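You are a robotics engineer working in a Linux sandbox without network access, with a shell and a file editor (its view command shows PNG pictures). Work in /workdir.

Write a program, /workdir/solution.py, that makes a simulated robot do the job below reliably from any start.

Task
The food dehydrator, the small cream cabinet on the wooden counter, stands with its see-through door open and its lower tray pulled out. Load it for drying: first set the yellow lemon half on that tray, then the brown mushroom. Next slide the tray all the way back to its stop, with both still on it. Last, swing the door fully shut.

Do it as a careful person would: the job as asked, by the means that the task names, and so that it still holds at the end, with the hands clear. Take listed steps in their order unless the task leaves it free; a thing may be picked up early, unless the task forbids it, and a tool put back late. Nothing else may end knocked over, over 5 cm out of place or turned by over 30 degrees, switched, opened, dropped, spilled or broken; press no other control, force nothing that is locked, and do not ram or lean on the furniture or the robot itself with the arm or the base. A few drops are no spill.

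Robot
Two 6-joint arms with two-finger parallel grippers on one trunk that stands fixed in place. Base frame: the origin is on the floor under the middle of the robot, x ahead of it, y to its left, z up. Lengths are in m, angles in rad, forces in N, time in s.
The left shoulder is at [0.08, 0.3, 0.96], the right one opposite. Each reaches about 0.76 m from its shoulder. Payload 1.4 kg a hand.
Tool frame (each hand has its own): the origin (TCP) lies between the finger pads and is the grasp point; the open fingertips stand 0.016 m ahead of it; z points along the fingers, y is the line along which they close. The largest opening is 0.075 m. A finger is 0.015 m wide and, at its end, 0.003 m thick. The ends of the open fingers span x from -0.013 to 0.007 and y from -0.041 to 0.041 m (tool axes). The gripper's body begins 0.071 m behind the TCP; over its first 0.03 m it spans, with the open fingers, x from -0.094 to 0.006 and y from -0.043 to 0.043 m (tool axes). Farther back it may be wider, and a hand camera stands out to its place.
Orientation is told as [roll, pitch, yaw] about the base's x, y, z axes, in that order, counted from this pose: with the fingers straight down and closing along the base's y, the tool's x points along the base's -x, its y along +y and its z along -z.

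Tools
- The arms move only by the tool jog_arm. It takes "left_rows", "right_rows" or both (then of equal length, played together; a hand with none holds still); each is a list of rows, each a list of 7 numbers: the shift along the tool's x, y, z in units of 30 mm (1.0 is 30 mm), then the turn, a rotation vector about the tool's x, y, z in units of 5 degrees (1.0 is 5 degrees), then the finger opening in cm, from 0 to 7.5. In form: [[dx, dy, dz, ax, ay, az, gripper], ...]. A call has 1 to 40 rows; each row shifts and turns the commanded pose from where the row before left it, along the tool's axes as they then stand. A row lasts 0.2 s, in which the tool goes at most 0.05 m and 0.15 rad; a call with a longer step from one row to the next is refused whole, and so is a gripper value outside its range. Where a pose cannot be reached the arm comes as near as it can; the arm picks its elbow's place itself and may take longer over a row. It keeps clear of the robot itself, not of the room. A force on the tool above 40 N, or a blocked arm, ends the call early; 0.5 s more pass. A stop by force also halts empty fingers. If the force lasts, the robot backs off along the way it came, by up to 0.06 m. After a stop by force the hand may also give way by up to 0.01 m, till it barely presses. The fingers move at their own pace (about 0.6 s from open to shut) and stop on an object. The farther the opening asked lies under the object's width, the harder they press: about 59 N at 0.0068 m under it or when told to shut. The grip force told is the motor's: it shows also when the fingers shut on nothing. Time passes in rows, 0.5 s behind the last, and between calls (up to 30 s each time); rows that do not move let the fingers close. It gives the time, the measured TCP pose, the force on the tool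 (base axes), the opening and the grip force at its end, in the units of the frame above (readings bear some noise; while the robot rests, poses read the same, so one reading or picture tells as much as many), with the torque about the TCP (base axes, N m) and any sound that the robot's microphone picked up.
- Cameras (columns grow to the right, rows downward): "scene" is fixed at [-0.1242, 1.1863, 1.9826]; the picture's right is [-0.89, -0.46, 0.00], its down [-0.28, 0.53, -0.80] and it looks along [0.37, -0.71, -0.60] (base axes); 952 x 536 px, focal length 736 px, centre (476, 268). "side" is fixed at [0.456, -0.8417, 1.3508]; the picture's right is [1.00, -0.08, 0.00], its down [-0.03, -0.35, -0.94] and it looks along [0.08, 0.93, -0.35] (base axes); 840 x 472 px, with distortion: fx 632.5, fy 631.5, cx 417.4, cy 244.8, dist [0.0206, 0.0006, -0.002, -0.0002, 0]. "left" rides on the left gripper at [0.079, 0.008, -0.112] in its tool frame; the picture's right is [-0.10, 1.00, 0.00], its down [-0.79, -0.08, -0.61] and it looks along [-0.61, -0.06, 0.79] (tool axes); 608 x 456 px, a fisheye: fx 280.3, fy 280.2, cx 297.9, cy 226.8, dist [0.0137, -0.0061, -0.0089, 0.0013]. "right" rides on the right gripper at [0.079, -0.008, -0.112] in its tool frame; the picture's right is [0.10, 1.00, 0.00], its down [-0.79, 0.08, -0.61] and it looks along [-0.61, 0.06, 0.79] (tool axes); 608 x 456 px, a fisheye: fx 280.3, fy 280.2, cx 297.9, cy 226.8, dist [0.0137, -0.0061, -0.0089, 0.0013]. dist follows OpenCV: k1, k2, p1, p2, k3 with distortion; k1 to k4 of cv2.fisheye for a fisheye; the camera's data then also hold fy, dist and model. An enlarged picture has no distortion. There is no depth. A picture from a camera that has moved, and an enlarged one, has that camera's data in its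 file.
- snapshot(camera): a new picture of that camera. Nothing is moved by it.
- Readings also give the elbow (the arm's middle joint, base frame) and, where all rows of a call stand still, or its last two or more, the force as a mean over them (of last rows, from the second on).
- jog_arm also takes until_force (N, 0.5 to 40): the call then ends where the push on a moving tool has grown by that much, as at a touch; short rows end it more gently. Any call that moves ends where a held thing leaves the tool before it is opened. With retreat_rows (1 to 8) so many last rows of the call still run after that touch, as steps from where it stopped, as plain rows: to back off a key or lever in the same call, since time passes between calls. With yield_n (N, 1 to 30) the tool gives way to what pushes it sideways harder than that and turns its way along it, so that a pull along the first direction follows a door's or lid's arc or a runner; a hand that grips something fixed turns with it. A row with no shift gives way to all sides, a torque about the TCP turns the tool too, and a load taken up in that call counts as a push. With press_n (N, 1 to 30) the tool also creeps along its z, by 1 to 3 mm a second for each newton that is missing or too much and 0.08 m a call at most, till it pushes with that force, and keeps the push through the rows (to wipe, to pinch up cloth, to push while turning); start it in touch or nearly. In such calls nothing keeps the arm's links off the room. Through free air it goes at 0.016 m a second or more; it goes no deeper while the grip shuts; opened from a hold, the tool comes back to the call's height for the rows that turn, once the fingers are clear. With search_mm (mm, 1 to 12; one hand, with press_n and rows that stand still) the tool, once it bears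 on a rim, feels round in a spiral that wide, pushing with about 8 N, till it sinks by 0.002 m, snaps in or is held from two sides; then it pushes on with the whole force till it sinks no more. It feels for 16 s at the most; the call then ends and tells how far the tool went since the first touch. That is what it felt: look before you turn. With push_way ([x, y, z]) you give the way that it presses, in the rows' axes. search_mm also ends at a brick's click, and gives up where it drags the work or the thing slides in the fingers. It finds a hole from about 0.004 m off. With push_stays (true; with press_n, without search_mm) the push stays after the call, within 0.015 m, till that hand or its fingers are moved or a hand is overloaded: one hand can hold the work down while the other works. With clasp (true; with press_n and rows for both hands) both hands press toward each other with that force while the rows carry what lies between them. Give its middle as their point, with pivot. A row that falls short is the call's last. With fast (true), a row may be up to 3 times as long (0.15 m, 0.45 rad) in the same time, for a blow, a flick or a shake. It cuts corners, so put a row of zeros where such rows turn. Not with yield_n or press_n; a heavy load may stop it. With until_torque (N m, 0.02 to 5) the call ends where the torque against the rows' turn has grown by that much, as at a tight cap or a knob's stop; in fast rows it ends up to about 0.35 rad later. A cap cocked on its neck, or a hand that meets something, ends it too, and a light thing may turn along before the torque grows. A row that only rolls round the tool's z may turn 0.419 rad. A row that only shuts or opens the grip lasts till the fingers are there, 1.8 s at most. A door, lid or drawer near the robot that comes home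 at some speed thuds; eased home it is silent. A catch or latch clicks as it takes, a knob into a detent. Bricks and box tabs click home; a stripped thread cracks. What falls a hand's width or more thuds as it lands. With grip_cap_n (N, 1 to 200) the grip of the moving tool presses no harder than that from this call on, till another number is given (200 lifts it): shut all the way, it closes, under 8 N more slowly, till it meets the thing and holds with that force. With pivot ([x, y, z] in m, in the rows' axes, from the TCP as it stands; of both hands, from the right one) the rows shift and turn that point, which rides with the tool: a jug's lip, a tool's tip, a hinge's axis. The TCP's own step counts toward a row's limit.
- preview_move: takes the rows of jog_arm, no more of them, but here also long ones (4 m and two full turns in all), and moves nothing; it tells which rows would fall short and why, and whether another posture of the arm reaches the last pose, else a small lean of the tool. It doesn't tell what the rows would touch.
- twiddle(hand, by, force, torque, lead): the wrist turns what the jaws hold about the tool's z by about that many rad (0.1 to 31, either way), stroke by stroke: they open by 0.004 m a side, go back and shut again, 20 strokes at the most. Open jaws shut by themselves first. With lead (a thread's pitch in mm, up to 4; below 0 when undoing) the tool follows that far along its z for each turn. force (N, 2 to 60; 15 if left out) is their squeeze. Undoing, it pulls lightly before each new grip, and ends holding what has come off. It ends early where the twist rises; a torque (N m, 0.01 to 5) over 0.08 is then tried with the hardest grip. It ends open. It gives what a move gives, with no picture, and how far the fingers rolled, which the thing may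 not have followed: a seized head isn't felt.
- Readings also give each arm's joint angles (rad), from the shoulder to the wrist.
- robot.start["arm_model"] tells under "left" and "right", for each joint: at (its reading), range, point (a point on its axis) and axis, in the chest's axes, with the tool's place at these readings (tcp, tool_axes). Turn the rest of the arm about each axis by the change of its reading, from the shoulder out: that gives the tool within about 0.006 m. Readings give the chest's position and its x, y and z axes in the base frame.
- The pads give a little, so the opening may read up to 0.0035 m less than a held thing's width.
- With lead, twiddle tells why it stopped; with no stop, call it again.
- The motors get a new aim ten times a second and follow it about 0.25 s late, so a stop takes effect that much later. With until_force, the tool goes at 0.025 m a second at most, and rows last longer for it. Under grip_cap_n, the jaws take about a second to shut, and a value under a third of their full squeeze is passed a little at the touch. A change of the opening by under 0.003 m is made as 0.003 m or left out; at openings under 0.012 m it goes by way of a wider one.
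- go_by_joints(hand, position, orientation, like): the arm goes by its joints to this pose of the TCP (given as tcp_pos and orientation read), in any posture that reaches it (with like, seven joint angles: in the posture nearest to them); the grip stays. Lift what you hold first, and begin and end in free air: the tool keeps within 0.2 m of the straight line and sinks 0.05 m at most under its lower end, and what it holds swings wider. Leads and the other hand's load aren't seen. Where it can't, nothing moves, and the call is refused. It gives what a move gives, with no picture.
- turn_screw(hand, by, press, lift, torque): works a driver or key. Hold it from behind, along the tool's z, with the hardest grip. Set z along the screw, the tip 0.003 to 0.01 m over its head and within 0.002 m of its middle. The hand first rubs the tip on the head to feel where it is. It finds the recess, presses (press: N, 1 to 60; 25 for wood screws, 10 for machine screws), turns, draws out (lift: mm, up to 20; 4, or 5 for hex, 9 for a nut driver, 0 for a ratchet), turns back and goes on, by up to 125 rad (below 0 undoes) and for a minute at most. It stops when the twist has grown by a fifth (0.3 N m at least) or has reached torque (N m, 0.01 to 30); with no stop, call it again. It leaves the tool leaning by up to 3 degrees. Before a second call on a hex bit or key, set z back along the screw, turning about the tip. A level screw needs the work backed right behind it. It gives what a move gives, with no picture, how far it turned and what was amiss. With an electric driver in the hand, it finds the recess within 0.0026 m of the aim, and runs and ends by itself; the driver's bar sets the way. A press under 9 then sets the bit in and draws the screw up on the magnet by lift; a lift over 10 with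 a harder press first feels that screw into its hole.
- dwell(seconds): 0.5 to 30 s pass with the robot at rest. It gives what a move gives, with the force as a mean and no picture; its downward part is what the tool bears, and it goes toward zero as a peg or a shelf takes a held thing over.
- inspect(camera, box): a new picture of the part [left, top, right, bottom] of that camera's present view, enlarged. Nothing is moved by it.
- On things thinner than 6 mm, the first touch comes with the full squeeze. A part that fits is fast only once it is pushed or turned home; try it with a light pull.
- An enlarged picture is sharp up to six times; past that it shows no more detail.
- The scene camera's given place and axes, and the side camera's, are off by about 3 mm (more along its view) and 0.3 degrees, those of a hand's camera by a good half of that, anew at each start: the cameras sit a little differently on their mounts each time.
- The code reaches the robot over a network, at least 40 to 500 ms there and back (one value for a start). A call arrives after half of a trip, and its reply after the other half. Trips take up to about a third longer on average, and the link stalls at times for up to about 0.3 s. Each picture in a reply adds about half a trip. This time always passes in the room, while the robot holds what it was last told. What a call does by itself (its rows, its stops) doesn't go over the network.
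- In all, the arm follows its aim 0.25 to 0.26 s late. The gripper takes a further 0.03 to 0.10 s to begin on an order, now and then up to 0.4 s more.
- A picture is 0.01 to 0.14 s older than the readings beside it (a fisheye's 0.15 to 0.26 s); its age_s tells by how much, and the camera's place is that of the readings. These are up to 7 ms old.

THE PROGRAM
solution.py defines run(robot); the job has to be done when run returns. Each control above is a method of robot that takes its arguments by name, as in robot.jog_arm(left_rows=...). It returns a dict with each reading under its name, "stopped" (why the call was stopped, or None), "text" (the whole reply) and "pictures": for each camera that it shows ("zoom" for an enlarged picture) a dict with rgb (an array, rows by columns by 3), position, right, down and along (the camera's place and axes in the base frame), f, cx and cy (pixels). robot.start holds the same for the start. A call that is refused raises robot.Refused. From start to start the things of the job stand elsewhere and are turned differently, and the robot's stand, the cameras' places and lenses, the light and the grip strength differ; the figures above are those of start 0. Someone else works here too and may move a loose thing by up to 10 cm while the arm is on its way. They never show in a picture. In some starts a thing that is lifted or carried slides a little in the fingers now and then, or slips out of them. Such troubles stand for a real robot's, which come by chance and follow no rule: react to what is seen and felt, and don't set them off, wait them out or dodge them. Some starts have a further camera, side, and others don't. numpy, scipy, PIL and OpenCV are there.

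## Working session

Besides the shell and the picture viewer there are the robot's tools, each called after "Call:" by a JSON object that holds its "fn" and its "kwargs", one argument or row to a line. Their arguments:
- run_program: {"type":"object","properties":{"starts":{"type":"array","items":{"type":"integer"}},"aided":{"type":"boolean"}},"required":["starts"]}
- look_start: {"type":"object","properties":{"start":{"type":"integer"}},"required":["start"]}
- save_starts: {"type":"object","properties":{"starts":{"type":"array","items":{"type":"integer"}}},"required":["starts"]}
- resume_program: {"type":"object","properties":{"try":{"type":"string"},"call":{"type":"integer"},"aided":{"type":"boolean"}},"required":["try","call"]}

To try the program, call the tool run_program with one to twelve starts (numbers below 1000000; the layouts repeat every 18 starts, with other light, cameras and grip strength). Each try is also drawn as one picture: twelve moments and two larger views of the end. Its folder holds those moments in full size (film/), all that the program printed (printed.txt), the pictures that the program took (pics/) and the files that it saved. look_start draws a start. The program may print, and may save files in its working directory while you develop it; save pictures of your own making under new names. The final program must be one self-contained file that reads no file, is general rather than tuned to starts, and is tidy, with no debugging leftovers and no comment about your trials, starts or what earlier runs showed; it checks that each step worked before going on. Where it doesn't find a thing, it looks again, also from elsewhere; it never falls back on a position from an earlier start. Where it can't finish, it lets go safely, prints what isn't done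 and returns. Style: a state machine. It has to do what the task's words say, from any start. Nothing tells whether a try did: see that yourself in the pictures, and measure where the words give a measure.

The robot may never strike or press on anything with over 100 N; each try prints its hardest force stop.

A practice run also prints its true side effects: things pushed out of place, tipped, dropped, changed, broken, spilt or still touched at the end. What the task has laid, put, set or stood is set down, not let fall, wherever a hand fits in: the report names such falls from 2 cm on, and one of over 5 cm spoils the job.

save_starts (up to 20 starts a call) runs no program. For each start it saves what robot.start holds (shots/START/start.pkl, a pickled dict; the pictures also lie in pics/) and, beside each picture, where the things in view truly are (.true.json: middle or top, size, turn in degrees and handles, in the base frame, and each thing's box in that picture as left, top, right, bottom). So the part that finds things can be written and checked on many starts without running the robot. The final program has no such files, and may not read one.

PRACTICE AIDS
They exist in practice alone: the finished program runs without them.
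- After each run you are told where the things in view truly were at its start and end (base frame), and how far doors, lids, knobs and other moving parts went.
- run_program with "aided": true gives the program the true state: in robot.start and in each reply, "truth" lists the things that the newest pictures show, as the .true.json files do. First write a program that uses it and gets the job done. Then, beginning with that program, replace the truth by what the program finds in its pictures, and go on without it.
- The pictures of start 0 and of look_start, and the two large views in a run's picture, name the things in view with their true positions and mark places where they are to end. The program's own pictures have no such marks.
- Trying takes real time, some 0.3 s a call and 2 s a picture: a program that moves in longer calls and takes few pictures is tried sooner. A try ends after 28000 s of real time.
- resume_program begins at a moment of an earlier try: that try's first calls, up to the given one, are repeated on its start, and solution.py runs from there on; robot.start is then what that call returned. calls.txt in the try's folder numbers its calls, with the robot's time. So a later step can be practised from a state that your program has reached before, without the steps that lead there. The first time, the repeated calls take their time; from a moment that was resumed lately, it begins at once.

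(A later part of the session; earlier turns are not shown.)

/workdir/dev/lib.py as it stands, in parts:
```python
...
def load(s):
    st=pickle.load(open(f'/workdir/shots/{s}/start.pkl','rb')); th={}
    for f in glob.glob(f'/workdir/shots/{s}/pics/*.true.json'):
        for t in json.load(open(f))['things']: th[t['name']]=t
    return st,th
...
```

```bash
cd /workdir/dev && cat > t1.py <<'E'
import pickle,glob,numpy as np
for s in (19,27,31,30,20):
    L=pickle.load(open(f'/workdir/runs/016_start{s}/log.pkl','rb')); out=[]; last=None
    for i,(n,k,r) in enumerate(L):
        T={t['name']:t for t in r.get('truth') or []}
        if n=='jog_arm' and 'lower dehydrator tray' in T and 'right_rows' in k:
            x=T['lower dehydrator tray']['now']
            if x<0.155 and len(out)<12: out.append(f"{x*1000:.0f}/{T.get('mushroom',{}).get('tilt')}/{r['right_wrist_force'][0]:.0f}{'T' if r.get('heard') else ''}")
    print(s,' '.join(out))
print()
for d in sorted(glob.glob('/workdir/runs/01[456]*')):
    L=pickle.load(open(d+'/log.pkl','rb'))
    for i,(n,k,r) in enumerate(L):
        if k.get('grip_cap_n')==1.8:
            seq=[x for x in L[i:i+9] if x[0]=='jog_arm' and x[1]['right_rows'][0][6]==0][:5]
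            t0=[x[2]['time'] for x in L[:i] if x[0]=='jog_arm'][-1]
            print(d[-11:],f"from {[x[2]['right_grip_width'] for x in L[:i] if x[0]=='jog_arm'][-1]*1000:.0f}",' '.join(f"{x[2]['right_grip_width']*1000:.1f}/{x[2]['right_gripper_force']}" for x in seq),f"dt {r['time']-t0:.1f}")
E
python3 t1.py
```

```text
19 150/0/-6 87/0/-10 10/0/-10 8/0/-9 6/0/-9 4/0/-10 2/0/-10 -0/0/-11T -0/0/-22 -0/27/-11 0/81/7 0/81/3
27 148/0/-7 89/0/-8 11/0/-9 10/0/-9 7/0/-9 6/0/-9 3/0/-10 1/0/-10T -0/0/-12 -0/0/-17 -0/0/-13 0/0/5
31 147/0/-7 88/0/-8 10/0/-9 7/0/-9 5/0/-10 3/0/-10 2/0/-10 -0/88/-13T -0/81/-15 -0/81/-23 0/81/6 0/81/-2
30 145/0/-8 84/0/-10 6/0/-12 4/0/-11 3/0/-12 1/0/-11 -0/73/-16 -0/45/-20 0/45/5 0/45/-3 0/45/-3
20 141/0/-6 83/0/-7 6/0/-4 3/0/-9 2/0/-9 -0/0/-14 -0/0/-17 -0/0/-21 0/0/5 0/0/-1 0/0/-2

/014_start0 from 75 47.0/0.9 47.0/1.6 47.0/1.6 47.0/1.6 47.0/2.2 dt 3.7
/014_start1 from 75 45.2/7.1 45.3/6.5 45.3/6.8 45.3/5.7 45.3/6.2 dt 3.2
014_start11 from 64 48.2/1.9 48.2/1.8 48.2/1.9 48.2/2.4 48.2/2.0 dt 2.8
014_start17 from 64 44.8/15.3 44.9/5.9 44.9/5.9 44.9/5.7 44.9/6.4 dt 2.9
014_start23 from 75 47.3/2.4 47.3/3.0 47.3/2.8 47.3/2.7 47.1/1.8 dt 3.4
/014_start3 from 75 45.1/5.9 45.1/6.4 45.1/6.2 45.1/6.2 45.1/6.2 dt 3.6
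/014_start7 from 75 48.0/1.0 48.0/1.3 48.0/1.1 48.0/1.3 48.0/0.8 dt 3.6
015_start10 from 74 47.8/2.1 47.8/1.7 47.8/2.0 47.8/1.7 47.8/1.9 dt 3.3
015_start14 from 75 44.2/12.6 44.0/5.4 44.0/5.7 44.0/6.2 44.0/5.4 dt 4.2
015_start15 from 74 46.9/2.4 46.9/2.4 46.9/2.1 46.9/2.0 46.9/2.5 dt 3.7
015_start26 from 75 47.3/2.3 47.3/2.3 47.3/3.0 47.3/2.9 47.3/2.8 dt 3.8
/015_start4 from 74 47.1/3.5 47.1/3.5 47.1/3.6 47.1/3.6 47.1/3.0 dt 4.2
/015_start6 from 75 48.2/1.2 48.2/1.0 31.9/0.0 12.0/0.1 0.0/11.5 dt 3.1
/015_start6 from 75 45.1/1.3 45.1/1.1 45.1/2.0 45.1/1.0 45.1/2.0 dt 3.4
016_start19 from 74 46.8/2.0 46.8/1.7 46.8/1.7 46.8/1.7 46.8/2.1 dt 3.2
016_start20 from 75 48.2/1.7 48.2/1.1 48.2/1.9 48.2/1.9 48.2/1.7 dt 3.4
016_start27 from 75 48.3/1.6 48.3/1.5 48.3/1.2 48.3/1.0 48.3/1.2 dt 3.9
016_start30 from 75 47.3/3.1 47.3/3.6 47.3/3.0 47.3/2.6 47.3/3.1 dt 3.6
016_start31 from 75 47.6/1.7 47.6/2.2 47.6/2.2 47.6/2.1 47.6/2.7 dt 4.0
016_start34 from 75 48.3/0.9 40.3/14.7 39.3/5.8 39.3/5.5 39.3/6.1 dt 3.8
016_start35 from 64 44.6/5.5 45.6/5.8 45.6/6.0 45.6/5.5 45.6/5.8 dt 3.0
016_start41 from 75 47.4/2.7 47.4/2.9 47.4/2.6 47.4/2.6 47.4/2.6 dt 4.1
```

```bash
cd /workdir/runs; for d in 008 009 010 011 012; do echo == $d; sed -n '/def run/,$p' ${d}_start5/solution.py | grep -v "def \|S={}" | cut -c1-190 | tail -9; head -c 900 ${d}_start5/printed.txt; done
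```

```text
== 008
        r=robot.jog_arm(right_rows=[[0]*6+[w/10]]*n,**k); s=f"{w}>{r['right_grip_width']*1000:.1f}/{r['right_gripper_force']}{'!' if r['stopped'] else ''}"
        r=robot.dwell(seconds=0.5); print(s,f"{r['right_grip_width']*1000:.1f}/{r['right_gripper_force']}",end=' | ')
    for w in (58,54,50.5,47,58,52,48.5,45,58,52,48.5,45,58,50,46.5,43,58,52,48.5,45,58): g(w)
    print()
    g(58,grip_cap_n=3)
    for w in (52,48.5,45,41.5,38,58,52,48.5,45,58): g(w)
58>59.0/0.2 59.0/0.1 | 54>55.0/0.1 55.0/0.1 | 50.5>51.0/0.0 51.0/0.2 | 47>41.0/7.1! 47.0/0.1 | 58>58.0/0.0 58.0/0.1 | 52>51.0/0.1 51.0/0.0 | 48.5>47.0/0.0 47.0/0.1 | 45>44.0/0.0 44.0/0.0 | 58>58.0/0.1 58.0/0.1 | 52>52.0/0.0 52.0/0.0 | 48.5>48.0/0.0 48.0/0.1 | 45>44.0/0.0 44.0/0.1 | 58>58.0/0.1 58.0/0.0 | 50>51.0/0.0 51.0/0.0 | 46.5>47.0/0.1 47.0/0.0 | 43>43.0/1.0 43.0/1.5 | 58>58.0/0.1 58.0/0.1 | 52>51.0/0.2 51.0/0.1 | 48.5>47.0/0.1 47.0/0.0 | 45>44.0/0.0 44.0/0.2 | 58>58.0/0.1 58.0/0.2 | 
58>58.0/0.1 58.0/0.1 | 52>51.0/0.0 51.0/0.0 | 48.5>47.0/0.1 47.0/0.1 | 45>44.0/0.3 44.0/0.1 | 41.5>41.8/0.1! 41.8/0.0 | 38>38.2/2.8 38.2/2.7 | 58>58.3/0.2 58.3/0.0 | 52>51.2/0.1 51.2/0.0 | 48.5>47.3/0.0 47.3/0.0 | 45>43.2/0.0 43.2/0.0 | 58>58.3/0.0 58.3/0.1 | == 009
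        show(f'{w} {k}',robot.jog_arm(right_rows=[list(row)+[w/10]]*n,**k))
    for cap in (1.5,2,2.5):
        g(0,grip_cap_n=cap); d(); d(); d()
        g(62); 
0 {'grip_cap_n': 1.5} t=87.1 w=47.3 f=2.6  
 dwell t=88.2 w=47.3 f=2.4  
 dwell t=89.3 w=47.3 f=2.3  
 dwell t=90.5 w=47.3 f=2.6  
62 {} t=91.5 w=62.2 f=0.0  
0 {'grip_cap_n': 2} t=93.2 w=47.8 f=2.2  
 dwell t=94.3 w=47.8 f=2.0  
 dwell t=95.4 w=47.8 f=2.0  
 dwell t=96.5 w=47.8 f=2.0  
62 {} t=97.5 w=61.7 f=0.1  
0 {'grip_cap_n': 2.5} t=99.1 w=46.5 f=3.9  
 dwell t=100.2 w=46.5 f=3.7  
 dwell t=101.3 w=46.5 f=3.3  
 dwell t=102.4 w=46.5 f=3.5  
62 {} t=103.4 w=61.5 f=0.1  
== 010
        r=robot.jog_arm(right_rows=[list(row)+[w/10]]*n,**k); return f"{r['right_grip_width']*1000:.1f}/{r['right_gripper_force']}{'!' if r['stopped'] else ''}"
    for cap,start in ((1,62),(1.5,62),(2,62),(2,75),(2,56),(2.5,62)):
        out=[]
        for i in range(12):
            g(start); out.append(g(0,2,grip_cap_n=cap))
        print(cap,start,' '.join(out))
    g(62)
1 62 47.3/2.8 47.0/2.8 45.7/5.8 46.2/1.3 46.5/1.7 46.5/0.8 46.0/1.5 46.2/1.7 44.2/5.1 46.5/1.1 46.0/1.8 46.2/1.3
1.5 62 45.0/3.2 46.2/1.3 46.5/1.0 46.7/1.6 46.0/1.5 44.2/6.0 46.5/1.1 45.2/2.8 44.2/5.7 46.5/1.2 46.7/0.8 43.5/8.1
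2 62 44.0/7.3 46.2/1.7 42.8/13.6 43.0/6.0 43.2/5.4 44.0/3.3 44.0/3.7 43.2/5.2 44.7/2.2 44.2/3.2 44.2/4.2 44.0/2.9
2 75 45.2/2.0 45.2/2.2 45.2/1.9 45.2/1.7 45.2/1.3 45.5/1.1 45.5/1.1 45.2/1.6 45.2/1.7 45.2/1.5 45.2/1.8 45.2/1.6
2 56 44.0/3.9 44.0/3.3 44.5/2.6 43.0/6.2 44.5/2.9 44.2/2.7 44.0/3.3 44.5/2.9 44.2/2.8 44.0/4.0 44.5/3.2 43.0/7.1
2.5 62 44.0/3.8 44.7/3.0 43.0/6.0 44.0/3.9 44.0/3.4 44.0/3.2 44.0/3.9 44.5/2.6 45.0/2.0 43.0/5.7 44.0/4.2 44.5/3.0
== 011
        r=robot.jog_arm(right_rows=[list(row)+[w/10]]*n,**k); return f"{r['right_grip_width']*1000:.1f}/{r['right_gripper_force']}{'!' if r['stopped'] else ''}"
    g(62,grip_cap_n=200)
    for to,start in ((47,62),(46,62),(46,75),(46,52),(45,62)):
        out=[]
        for i in range(10):
            g(start); out.append(g(to,2))
        print(to,start,' '.join(out))
    g(62)
47 62 47.3/2.3 46.0/4.8! 47.5/1.6 46.5/4.3! 46.2/4.6! 45.0/7.3! 47.5/2.0 46.0/4.3! 47.5/1.8 46.0/4.0!
46 62 46.7/3.0 46.5/3.9 45.7/0.0! 45.7/0.0 45.7/0.2 45.7/0.1 45.7/0.1 45.7/0.0 45.7/0.1 45.7/0.1
46 75 45.7/0.1 45.7/0.1 45.7/0.0 45.7/0.1 45.7/0.1 45.7/0.0 45.7/0.1 45.7/0.1 45.7/0.0 45.7/0.0
46 52 45.7/0.0 45.7/0.0 45.7/0.1 45.7/0.1 45.7/0.1 45.7/0.0 45.7/0.2 45.7/0.2 45.7/0.1 45.7/0.1
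45 62 44.7/0.1 44.7/0.1 44.7/0.0 44.7/0.1 44.7/0.1 44.7/0.1 44.7/0.0 44.7/0.1 44.7/0.1 44.7/0.1
== 012
        r=robot.jog_arm(right_rows=[list(row)+[w/10]]*n,**k); return f"{r['right_grip_width']*1000:.1f}/{r['right_gripper_force']}{'!' if r['stopped'] else ''}"
    for cap,start in ((3,72),(4,75),(5,72),(4,72)):
        out=[]
        for i in range(14):
            g(start); out.append(g(0,2,grip_cap_n=cap))
        print(cap,start,' '.join(out))
    g(72)
3 72 55.0/4.7 53.5/5.7 56.3/2.3 54.8/6.1 56.0/1.6 55.0/5.1 54.8/6.2 56.3/1.5 54.0/8.5 56.5/2.0 54.2/8.0 55.3/4.7 56.3/2.5 56.5/1.9
4 75 56.0/2.7 55.3/5.6 55.5/4.7 55.5/5.6 55.5/4.1 55.3/4.7 55.5/5.2 55.3/5.2 55.5/4.8 55.5/5.3 55.5/5.1 55.5/4.7 56.3/3.7 55.5/4.9
5 72 54.2/6.7 56.3/3.0 55.5/5.1 56.3/3.7 55.5/5.3 56.3/3.2 55.5/5.1 54.5/8.3 55.3/6.0 55.0/6.5 55.5/4.8 54.5/7.3 53.5/4.8 55.5/4.4
4 72 55.5/5.1 54.5/8.4 56.5/2.9 55.5/5.3 54.5/8.1 55.5/4.4 54.5/7.6 54.2/6.9 54.5/8.5 56.3/3.2 56.8/2.3 56.3/2.9 55.5/5.6 56.3/3.6
```

```bash
cd /workdir/dev; ls; wc -l src/*; cat mk.sh
```

```text
_sol.py
a.png
base.py
cam.py
ed.py
ed1.py
fin.py
fitdims.py
lib.py
m_scene0.png
m_scene1.png
m_scene2.png
m_side0.png
m_side1.png
m_side2.png
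mk.sh
mont.py
rep.sh
replay.py
smoke.py
src
src_v1
summ.py
t1.py
t_cab.py
t_col.py
t_col2.py
t_grasp.py
t_hand.py
t_hyst.py
t_lag.py
t_lag2.py
t_lay.py
t_plan.py
t_plan2.py
t_prof.py
t_push.py
t_room.py
t_sag.py
t_spot.py
t_spot2.py
t_take.py
t_things.py
t_tray.py
x_dev.py
x_hyst.py
x_touch.py
  177 src/00_head.py
  100 src/10_arm.py
  144 src/20_view.py
  207 src/30_cabinet.py
  244 src/40_things.py
  169 src/50_control.py
  263 src/60_plan.py
  335 src/80_job.py
 1639 total
#!/bin/bash
# mk.sh extra1.py ... : library + extras -> solution.py
cd /workdir/dev; cat src/[0-8]*.py "$@" > ../solution.py; python3 -m py_compile ../solution.py && echo built; rm -rf ../__pycache__
```

```bash
cd /workdir/dev; cat src/00_head.py src/10_arm.py src/50_control.py
```

```text
"""Load the food dehydrator: lemon half, then mushroom, on the lower tray; tray in; door shut.

The fixed cameras find the cabinet, the food and what stands in the way. The motors' readings
miss the hand's true pose by millimetres and degrees, so every grasp, set-down and push is
aimed with the hand's own camera. The job itself is the state machine in class Job.

Cabinet frame: the origin is on the counter under the middle of the cabinet's front face,
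X points into the cabinet, Y to the left as seen from the front, Z up. Lengths are in m.
"""
from collections import Counter
from contextlib import suppress
from dataclasses import dataclass, replace
from typing import Callable, NamedTuple

import cv2
import numpy as np
from scipy.linalg import block_diag
from scipy.spatial.transform import Rotation

# ------------------------------------------------------------------ sizes of things

COUNTER_HEIGHT = 0.90
COUNTER_AHEAD, COUNTER_BESIDE = 0.225, 0.225    # its top runs on this far before the cabinet and left of its middle
CABINET_DEPTH, CABINET_HALF_WIDTH, CABINET_HEIGHT = 0.26, 0.14, 0.26
CABINET_WALL, CAVITY_TOP = 0.01, 0.19
TRAY_DEPTH, TRAY_HALF_WIDTH = 0.212, 0.124
TRAY_BOTTOM, TRAY_MESH, TRAY_RIM = 0.040, 0.043, 0.050
TRAY_HOME = 0.024                   # X of a tray's front rim when it is at its stop
TRAY_TRAVEL = 0.17
TRAY_SPACING = 0.075                # the upper tray lies this much higher
TAB_DEPTH, TAB_HALF_WIDTH, TAB_BOTTOM = 0.02, 0.03, 0.045
HINGE = np.array([-0.007, 0.138, 0.0])
DOOR_WIDTH, DOOR_TOP, DOOR_HALF_THICKNESS = 0.276, 0.195, 0.003
DOOR_WIDEST = np.radians(110)
HANDLE_RADIUS, HANDLE_STANDOFF = 0.254, 0.036

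UP = np.array([0.0, 0.0, 1.0])
RANDOM = np.random.default_rng(0)


# ------------------------------------------------------------------ geometry

FINGERS_DOWN = np.diag([-1.0, 1.0, -1.0])


def unit(v):
    return v / (np.linalg.norm(v, axis=-1, keepdims=True) + 1e-12)


def turn(rotvec):
    return Rotation.from_rotvec(rotvec).as_matrix()


def rotvec(matrix):
    return Rotation.from_matrix(matrix).as_rotvec()


def combinations(*values):
    return [grid.ravel() for grid in np.meshgrid(*values, indexing="ij")]


def heading(yaw):
    yaw = np.asarray(yaw, float)
    return np.stack([np.cos(yaw), np.sin(yaw), np.zeros_like(yaw)], -1)


def tool_axes(yaw, tilt, roll=0.0):
    """Tool axes with the fingers raised by `tilt` from straight down toward the heading `yaw`."""
    yaw, tilt, roll = np.broadcast_arrays(yaw, tilt, roll)
    angles = np.stack([yaw, -tilt, -roll], -1).reshape(-1, 3)
    axes = Rotation.from_euler("ZYZ", angles).as_matrix() @ FINGERS_DOWN
    return axes.reshape(yaw.shape + (3, 3))


@dataclass(frozen=True)
class Box:
    """A box from `low` to `high` in a frame that stands at `origin`, turned by `yaw`."""
    origin: np.ndarray
    yaw: float
    low: tuple
    high: tuple

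    def local(self, points):
        return (points - self.origin) @ turn(UP * self.yaw)

    def distance(self, points):
        p = self.local(points)
        out = np.maximum(np.array(self.low) - p, p - np.array(self.high))
        return np.linalg.norm(np.maximum(out, 0), axis=-1) + np.minimum(out.max(-1), 0)

    def hides(self, eye, points):
        """Whether the box lies between the eye and each of the points."""
        start = self.local(eye)
        way = self.local(points) - start + 1e-12
        a = (np.array(self.low) + 5e-4 - start) / way
        b = (np.array(self.high) - 5e-4 - start) / way
        enter, leave = np.minimum(a, b).max(-1), np.maximum(a, b).min(-1)
        return (enter < leave) & (enter < 1) & (leave > 0)


@dataclass(frozen=True)
class Post:
    """An upright cylinder that stands at `foot`."""
    foot: np.ndarray
    radius: float
    height: float

    def distance(self, points):
        p = points - self.foot
        side = np.hypot(p[..., 0], p[..., 1]) - self.radius
        end = np.maximum(p[..., 2] - self.height, -p[..., 2])
        return np.hypot(np.maximum(side, 0), np.maximum(end, 0)) + np.minimum(np.maximum(side, end), 0)


@dataclass(frozen=True)
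class Balls:
    centres: np.ndarray
    radii: np.ndarray

    def distance(self, points):
        squares = np.sum(points ** 2, -1)[..., None] - 2 * points @ self.centres.T + np.sum(self.centres ** 2, -1)
        return (np.sqrt(np.maximum(squares, 0)) - self.radii).min(-1)


@dataclass(frozen=True)
class Cabinet:
    """Where the dehydrator stands, how far its lower tray is out and its door is open."""
    origin: np.ndarray
    yaw: float = 0.0
    tray_out: float = TRAY_TRAVEL
    door_angle: float = DOOR_WIDEST

    @property
    def axes(self):
        return turn(UP * self.yaw)

    @property
    def tray_front(self):
        return TRAY_HOME - self.tray_out

    def point(self, local):
        return self.origin + np.asarray(local) @ self.axes.T

    def local(self, points):
        return (points - self.origin) @ self.axes

    def box(self, low, high):
        return Box(self.origin, self.yaw, low, high)

    def shell(self):
        d, w, t = CABINET_DEPTH, CABINET_HALF_WIDTH, CABINET_WALL
        return [self.box((0, -w, CAVITY_TOP), (d, w, CABINET_HEIGHT)),
                self.box((0, -w, 0), (d, t - w, CAVITY_TOP + t)),
                self.box((0, w - t, 0), (d, w, CAVITY_TOP + t)),
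                self.box((d - t, -w, 0), (d, w, CAVITY_TOP + t))]

    def tray(self, upper=False):
        """The tray's plate and its tab."""
        x, z = (TRAY_HOME, TRAY_SPACING) if upper else (self.tray_front, 0.0)
        return [self.box((x, -TRAY_HALF_WIDTH, z + TRAY_BOTTOM), (x + TRAY_DEPTH, TRAY_HALF_WIDTH, z + TRAY_RIM)),
                self.box((x - TAB_DEPTH, -TAB_HALF_WIDTH, z + TAB_BOTTOM), (x, TAB_HALF_WIDTH, z + TRAY_RIM))]

    def door(self):
        """The pane and its handle, in a frame whose -Y runs along the door and -X out of it."""
        hinge, yaw, t = self.point(HINGE), self.yaw - self.door_angle, DOOR_HALF_THICKNESS
        return [Box(hinge, yaw, (-t, -DOOR_WIDTH, 0.003), (t, 0, DOOR_TOP)),
                Box(hinge, yaw, (-HANDLE_STANDOFF, -HANDLE_RADIUS - 0.006, 0.055), (0, 0.006 - HANDLE_RADIUS, 0.145))]

    def dial(self):
        return self.box((-0.024, -0.11, 0.21), (0, -0.07, 0.25))

    def counter(self, piled=0.0):
        return self.box((-COUNTER_AHEAD, -2.0, -1.0), (0.5, COUNTER_BESIDE, piled))

    def off_limits(self):
        """The room past the counter's end, where other furniture stands."""
        return [self.box((-0.25, 0.35, -1.0), (0.5, 2.0, -0.03)), self.box((-0.17, 0.40, -0.03), (0.5, 2.0, 0.22))]


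# ------------------------------------------------------------------ the arm's reach and bulk

SHOULDER_OFFSET, UPPER_ARM, FOREARM, WRIST_LINK = 0.02, 0.264, 0.2522, 0.0741
ELBOW_STRAIGHT = 0.2402             # the elbow's reading with the arm stretched
WRIST_IN_TOOL = np.array([-0.0443, 0.0, -0.166])
CAMERA_IN_TOOL = np.array([0.079, 0.0, -0.112])
WIDE_OPEN = 0.075

# Balls (x, y, z, radius) in the tool frame; a finger's y counts from its inner face.
FINGER_BALLS = np.array([
    [0.002, 0.002, 0.013, 0.003], [-0.008, 0.002, 0.013, 0.003],
    [0.003, 0.003, 0.000, 0.004], [-0.011, 0.003, 0.000, 0.004],
    [0.003, 0.006, -0.017, 0.006], [-0.017, 0.005, -0.017, 0.006],
    [0.003, 0.010, -0.036, 0.010], [-0.027, 0.008, -0.036, 0.009],
    [0.002, 0.018, -0.058, 0.013], [-0.025, 0.016, -0.058, 0.013],
    [-0.050, 0.008, -0.060, 0.010], [-0.075, 0.005, -0.063, 0.009]])
BODY_BALLS = np.array(
    [[x, y, -0.083, 0.014] for x in (-0.082, -0.056, -0.03, -0.005) for y in (-0.032, 0.0, 0.032)]
    + [[-0.044, 0.0, z, 0.031] for z in (-0.115, -0.14, -0.165, -0.19)])
CAMERA_BALLS = np.array([[x, 0.0, -0.123, 0.007] for x in (0.0, 0.02, 0.04, 0.06)]
                        + [[0.085, y, -0.120, 0.0125] for y in (-0.007, 0.007)])


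def finger_balls(opening):
    one = FINGER_BALLS + [0, opening / 2, 0, 0]
    return np.vstack([one, one * [1, -1, 1, 1]])


def tip_corners(opening):
    return np.array([[x, y * (opening / 2 + 0.003), 0.016] for x in (-0.013, 0.007) for y in (-1, 1)])


class Posture(NamedTuple):
    spare: np.ndarray               # reach in hand (m); below 0 where the pose can't be taken
    shoulder: np.ndarray
    elbow: np.ndarray
    knuckle: np.ndarray
    wrist: np.ndarray
    sideways: np.ndarray            # axis of the shoulder, elbow and knuckle
    across: np.ndarray              # axis of the wrist's swing


class Kinematics:
    """Closed-form reach of one arm, for many tool poses at once."""

    def __init__(self, start, hand):
        model = start["arm_model"][hand]
        chest = np.array(start["chest position"])
        points = np.array(model["point"])
        self.base = chest + [points[0, 0], points[0, 1], points[1, 2]]
        self.limits = np.array(model["range"])[[1, 3, 4, 5, 6]]

    def solve(self, tcp, axes):
        wrist = tcp + axes @ WRIST_IN_TOOL
        outward = unit((wrist - self.base) * [1, 1, 0])
        sideways = np.cross(UP, outward)
        x, y, z = axes[..., 0], axes[..., 1], axes[..., 2]
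        swing = np.sum(z * sideways, -1)
        link = unit(z - swing[..., None] * sideways)
        across = np.cross(sideways, link)
        knuckle = wrist - WRIST_LINK * link
        shoulder = self.base + SHOULDER_OFFSET * outward
        length = np.linalg.norm(knuckle - shoulder, axis=-1)

        def inner(a, b, c):
            return np.arccos(np.clip((a * a + b * b - c * c) / (2 * a * b), -1, 1))

        def from_upright(v):
            return np.arctan2(np.sum(v * outward, -1), v[..., 2])

        lean = from_upright(knuckle - shoulder) - inner(UPPER_ARM, length, FOREARM)
        bend = np.pi - inner(UPPER_ARM, FOREARM, length) + ELBOW_STRAIGHT
        pitch = (from_upright(link) - lean - bend + np.pi) % (2 * np.pi) - np.pi
        roll = np.arctan2(np.sum(y * across, -1), np.sum(x * across, -1))
        joints = np.stack([lean, bend, pitch, np.pi / 2 + np.arcsin(np.clip(swing, -1, 1)), roll], -1)
        room = np.minimum(joints - self.limits[:, 0], self.limits[:, 1] - joints).min(-1)
        spare = np.minimum(UPPER_ARM + FOREARM - length, 0.15 * room)
        elbow = shoulder + UPPER_ARM * (np.sin(lean)[..., None] * outward + np.cos(lean)[..., None] * UP)
        return Posture(spare, shoulder, elbow, knuckle, wrist, sideways, across)

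    def balls(self, tcp, axes, opening):
        """Centres and radii of the balls that stand for the fingers, the hand and the arm, in that order."""
        hand = np.vstack([finger_balls(opening), BODY_BALLS, CAMERA_BALLS])
        at = self.solve(tcp, axes)
        links = [at.wrist - 0.072 * at.across, at.knuckle, at.elbow]
        links += [at.elbow + k * (at.knuckle - at.elbow) for k in (0.2, 0.4, 0.6, 0.8)]
        links += [at.shoulder + k * (at.elbow - at.shoulder) for k in (0.2, 0.5, 0.8)]
        placed = tcp[..., None, :] + hand[:, :3] @ np.swapaxes(axes, -1, -2)
        return (np.concatenate([placed, np.stack(links, -2)], -2),
                np.concatenate([hand[:, 3], [0.042, 0.045, 0.06] + [0.05] * 7]))

    def effect(self, tcp, axes):
        """How small errors of the six joints and of the arm's stand turn (rows 0-2) and shift the tool."""
        at = self.solve(tcp, axes)
        joints = [(UP, self.base), (at.sideways, at.shoulder), (at.sideways, at.elbow),
                  (at.sideways, at.knuckle), (at.across, at.wrist), (axes[:, 2], at.wrist)]
        columns = [np.concatenate([axis, np.cross(axis, tcp - point)]) for axis, point in joints]
        return np.hstack([np.array(columns).T, np.eye(6)[:, 3:]])


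# ------------------------------------------------------------------ moving an arm

ROW_SHIFT, ROW_TURN, MOST_ROWS = 0.03, np.radians(5), 40
FREE, CAREFUL, CREEP, GLIDE, EASE = 0.028, 0.012, 0.005, 0.003, 0.0006      # tool travel in one row
FRICTION_LAG = np.radians([0.17, 0.65, 0.42, 0.38, 0.28, 0.3])      # each joint trails its command by so much
FIRST_DOUBT = np.concatenate([np.radians([1.0, 1.0, 1.2, 2.5, 2.5, 2.5]), [0.007, 0.007, 0.003]])
DRIFT = np.concatenate([np.radians([0.3, 0.3, 0.4, 0.8, 0.8, 0.8]), [0.001, 0.001, 0.001]])


class Blocked(Exception):
    """A move met something or lost its load, or no free way was found."""


def shifted(pose, shift):
    return pose[0] + shift, pose[1]


class Arm:
    """One arm. Its poses are the hand's true ones, as far as the sightings so far tell."""

    def __init__(self, robot, hand, readings):
        self.robot, self.hand, self.readings = robot, hand, readings
        self.kinematics = Kinematics(robot.start, hand)
        self.errors, self.covariance = np.zeros(len(FIRST_DOUBT)), np.diag(FIRST_DOUBT ** 2)
        self.opening = self.width
        self.aim = self.reading()       # the reading that the present command gives in free air
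        self.drag = np.zeros(6)         # which way friction holds each joint back, from -1 to 1

    @property
    def width(self):
        return float(np.clip(self.readings[f"{self.hand}_grip_width"], 0, WIDE_OPEN))

    @property
    def holds(self):
        """Whether the fingers press on something as thick as the food."""
        return self.width > 0.025 and self.readings[f"{self.hand}_gripper_force"] > 0.45

    @property
    def force(self):
        return np.array(self.readings[f"{self.hand}_wrist_force"])

    def reading(self):
        angles = self.readings[f"{self.hand}_orientation"]
        axes = Rotation.from_euler("xyz", angles).as_matrix() @ FINGERS_DOWN
        return np.array(self.readings[f"{self.hand}_tcp_pos"]), axes

    def pose(self):
        tcp, axes = self.reading()
        error = self.kinematics.effect(tcp, axes) @ self.errors
        return tcp + error[3:], turn(error[:3]) @ axes

    def balls(self):
        return self.kinematics.balls(*self.pose(), self.width)

    def bulk(self):
        """The arm as an obstacle to the other one."""
        centres, radii = self.balls()
        keep = [2, 14, 22, 34, 37, *range(-11, -3)]
        return Balls(centres[keep], np.maximum(radii[keep], 0.05))

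    def reading_for(self, tcp, axes):
        read_tcp, read_axes = tcp, axes
        for _ in range(3):
            error = self.kinematics.effect(read_tcp, read_axes) @ self.errors
            read_tcp, read_axes = tcp - error[3:], turn(-error[:3]) @ axes
        return read_tcp, read_axes

    def command(self):
        tcp, axes = self.aim
        lead = self.kinematics.effect(tcp, axes)[:, :6] @ (FRICTION_LAG * self.drag)
        return tcp + lead[3:], turn(lead[:3]) @ axes

    def jog(self, rows, **limits):
        """Play rows of [shift, turn]; returns why they were stopped, or None."""
        rows = [[*map(float, row), 100 * self.opening] for row in rows]
        for first in range(0, len(rows), MOST_ROWS):
            try:
                reply = self.robot.jog_arm(**{f"{self.hand}_rows": rows[first:first + MOST_ROWS]}, **limits)
            except self.robot.Refused as refusal:
                reply = {"stopped": str(refusal)}
            self.readings.update(reply)
            if reply["stopped"]:
                self.aim, self.drag = self.reading(), np.zeros(6)
                return reply["stopped"]
            if "out of reach" in reply["text"]:
                self.aim = self.reading()
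        return None

    def follow(self, poses, step):
        """Go through the poses in straight lines, leading each joint by what friction takes."""
        rows, travel, command = [], 0.0, self.command()
        for pose in poses:
            (tcp, axes), (to_tcp, to_axes) = self.aim, self.reading_for(*pose)
            shift, twist = to_tcp - tcp, rotvec(to_axes @ axes.T)
            count = int(max(np.linalg.norm(shift) / step, np.linalg.norm(twist) / min(5 * step, 0.1))) + 1
            for share in np.arange(1, count + 1) / count:
                self.aim = tcp + share * shift, turn(share * twist) @ axes
                effect = self.kinematics.effect(*self.aim)[:, :6]
                joints = np.linalg.lstsq(effect, np.concatenate([twist, shift]) / count, rcond=1e-3)[0]
                self.drag = np.clip(self.drag + 8 * joints / FRICTION_LAG, -1, 1)
                (was, was_axes), command = command, self.command()
                rows.append(np.concatenate([(command[0] - was) @ was_axes / ROW_SHIFT,
                                            rotvec(was_axes.T @ command[1]) / ROW_TURN]))
            travel += np.linalg.norm(shift) + 0.15 * np.linalg.norm(twist)
        self.covariance = self.covariance + np.diag(DRIFT ** 2) * (min(travel, 0.3) / 0.3)
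        stopped = self.jog(rows + [np.zeros(6)])
        if stopped:
            raise Blocked(f"the {self.hand} arm: {stopped}")

    def go(self, poses, step, within=0.005):
        """Go through the poses in free air, then make up for what the soft joints leave of the last one."""
        self.follow(poses, step)
        for _ in range(3):
            self.aim = self.reading()
            if self.miss(poses[-1]) < within:
                break
            self.follow(poses[-1:], CAREFUL)

    def slide(self, pose, way, stations, step):
        """Go along a line to these distances past the pose, steering back onto the line at each."""
        for distance in stations:
            self.follow([shifted(pose, distance * way)], step)
            stray = self.reading()[0] - self.aim[0]
            self.aim = shifted(self.aim, np.clip(stray - (stray @ way) * way, -0.008, 0.008))

    def press(self, pose, way):
        """Push on from just before the pose until the hand is held back; returns how far past the pose that is."""
        least_lag = np.inf
        for depth in np.arange(-0.006, 0.04, 0.002):
            self.follow([shifted(pose, depth * way)], EASE)
            reached = (self.pose()[0] - pose[0]) @ way
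            least_lag = min(least_lag, depth - reached)
            held_back = depth - reached > least_lag + 0.0028 and reached > -0.007
            if held_back or reached > 0.014 or -self.force @ way > 30:
                break
        return reached

    def miss(self, pose):
        tcp, axes = self.pose()
        return max(np.linalg.norm(pose[0] - tcp), 0.1 * np.linalg.norm(rotvec(pose[1] @ axes.T)))

    def open_to(self, opening):
        self.opening = opening
        self.jog([np.zeros(6)] * 2)

    def shut(self, force):
        self.opening = 0.0
        self.jog([np.zeros(6)] * 3, grip_cap_n=force)

    def snapshot(self):
        return self.robot.snapshot(camera=self.hand)["pictures"][self.hand]

    def view(self, picture):
        """A picture just taken by this hand, with its camera where it truly is."""
        (read_tcp, read_axes), (tcp, axes) = self.reading(), self.pose()
        twist = axes @ read_axes.T
        return hand_view(moved(picture, twist, tcp + twist @ (picture["position"] - read_tcp)), tcp, axes, self.width)

    def sight(self, view, cabinet):
        """Learn the arm's errors from the cabinet in a hand picture; returns whether that worked."""
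        effect = self.kinematics.effect(*self.reading())
        change, covariance, share = sight_cabinet(view, self.pose()[0], cabinet, effect, self.covariance)
        if share < 0.55:
            return False
        self.errors = self.errors + change[:-1]
        self.covariance = covariance[:-1, :-1] + np.diag(DRIFT ** 2) * 0.1
        return True
```

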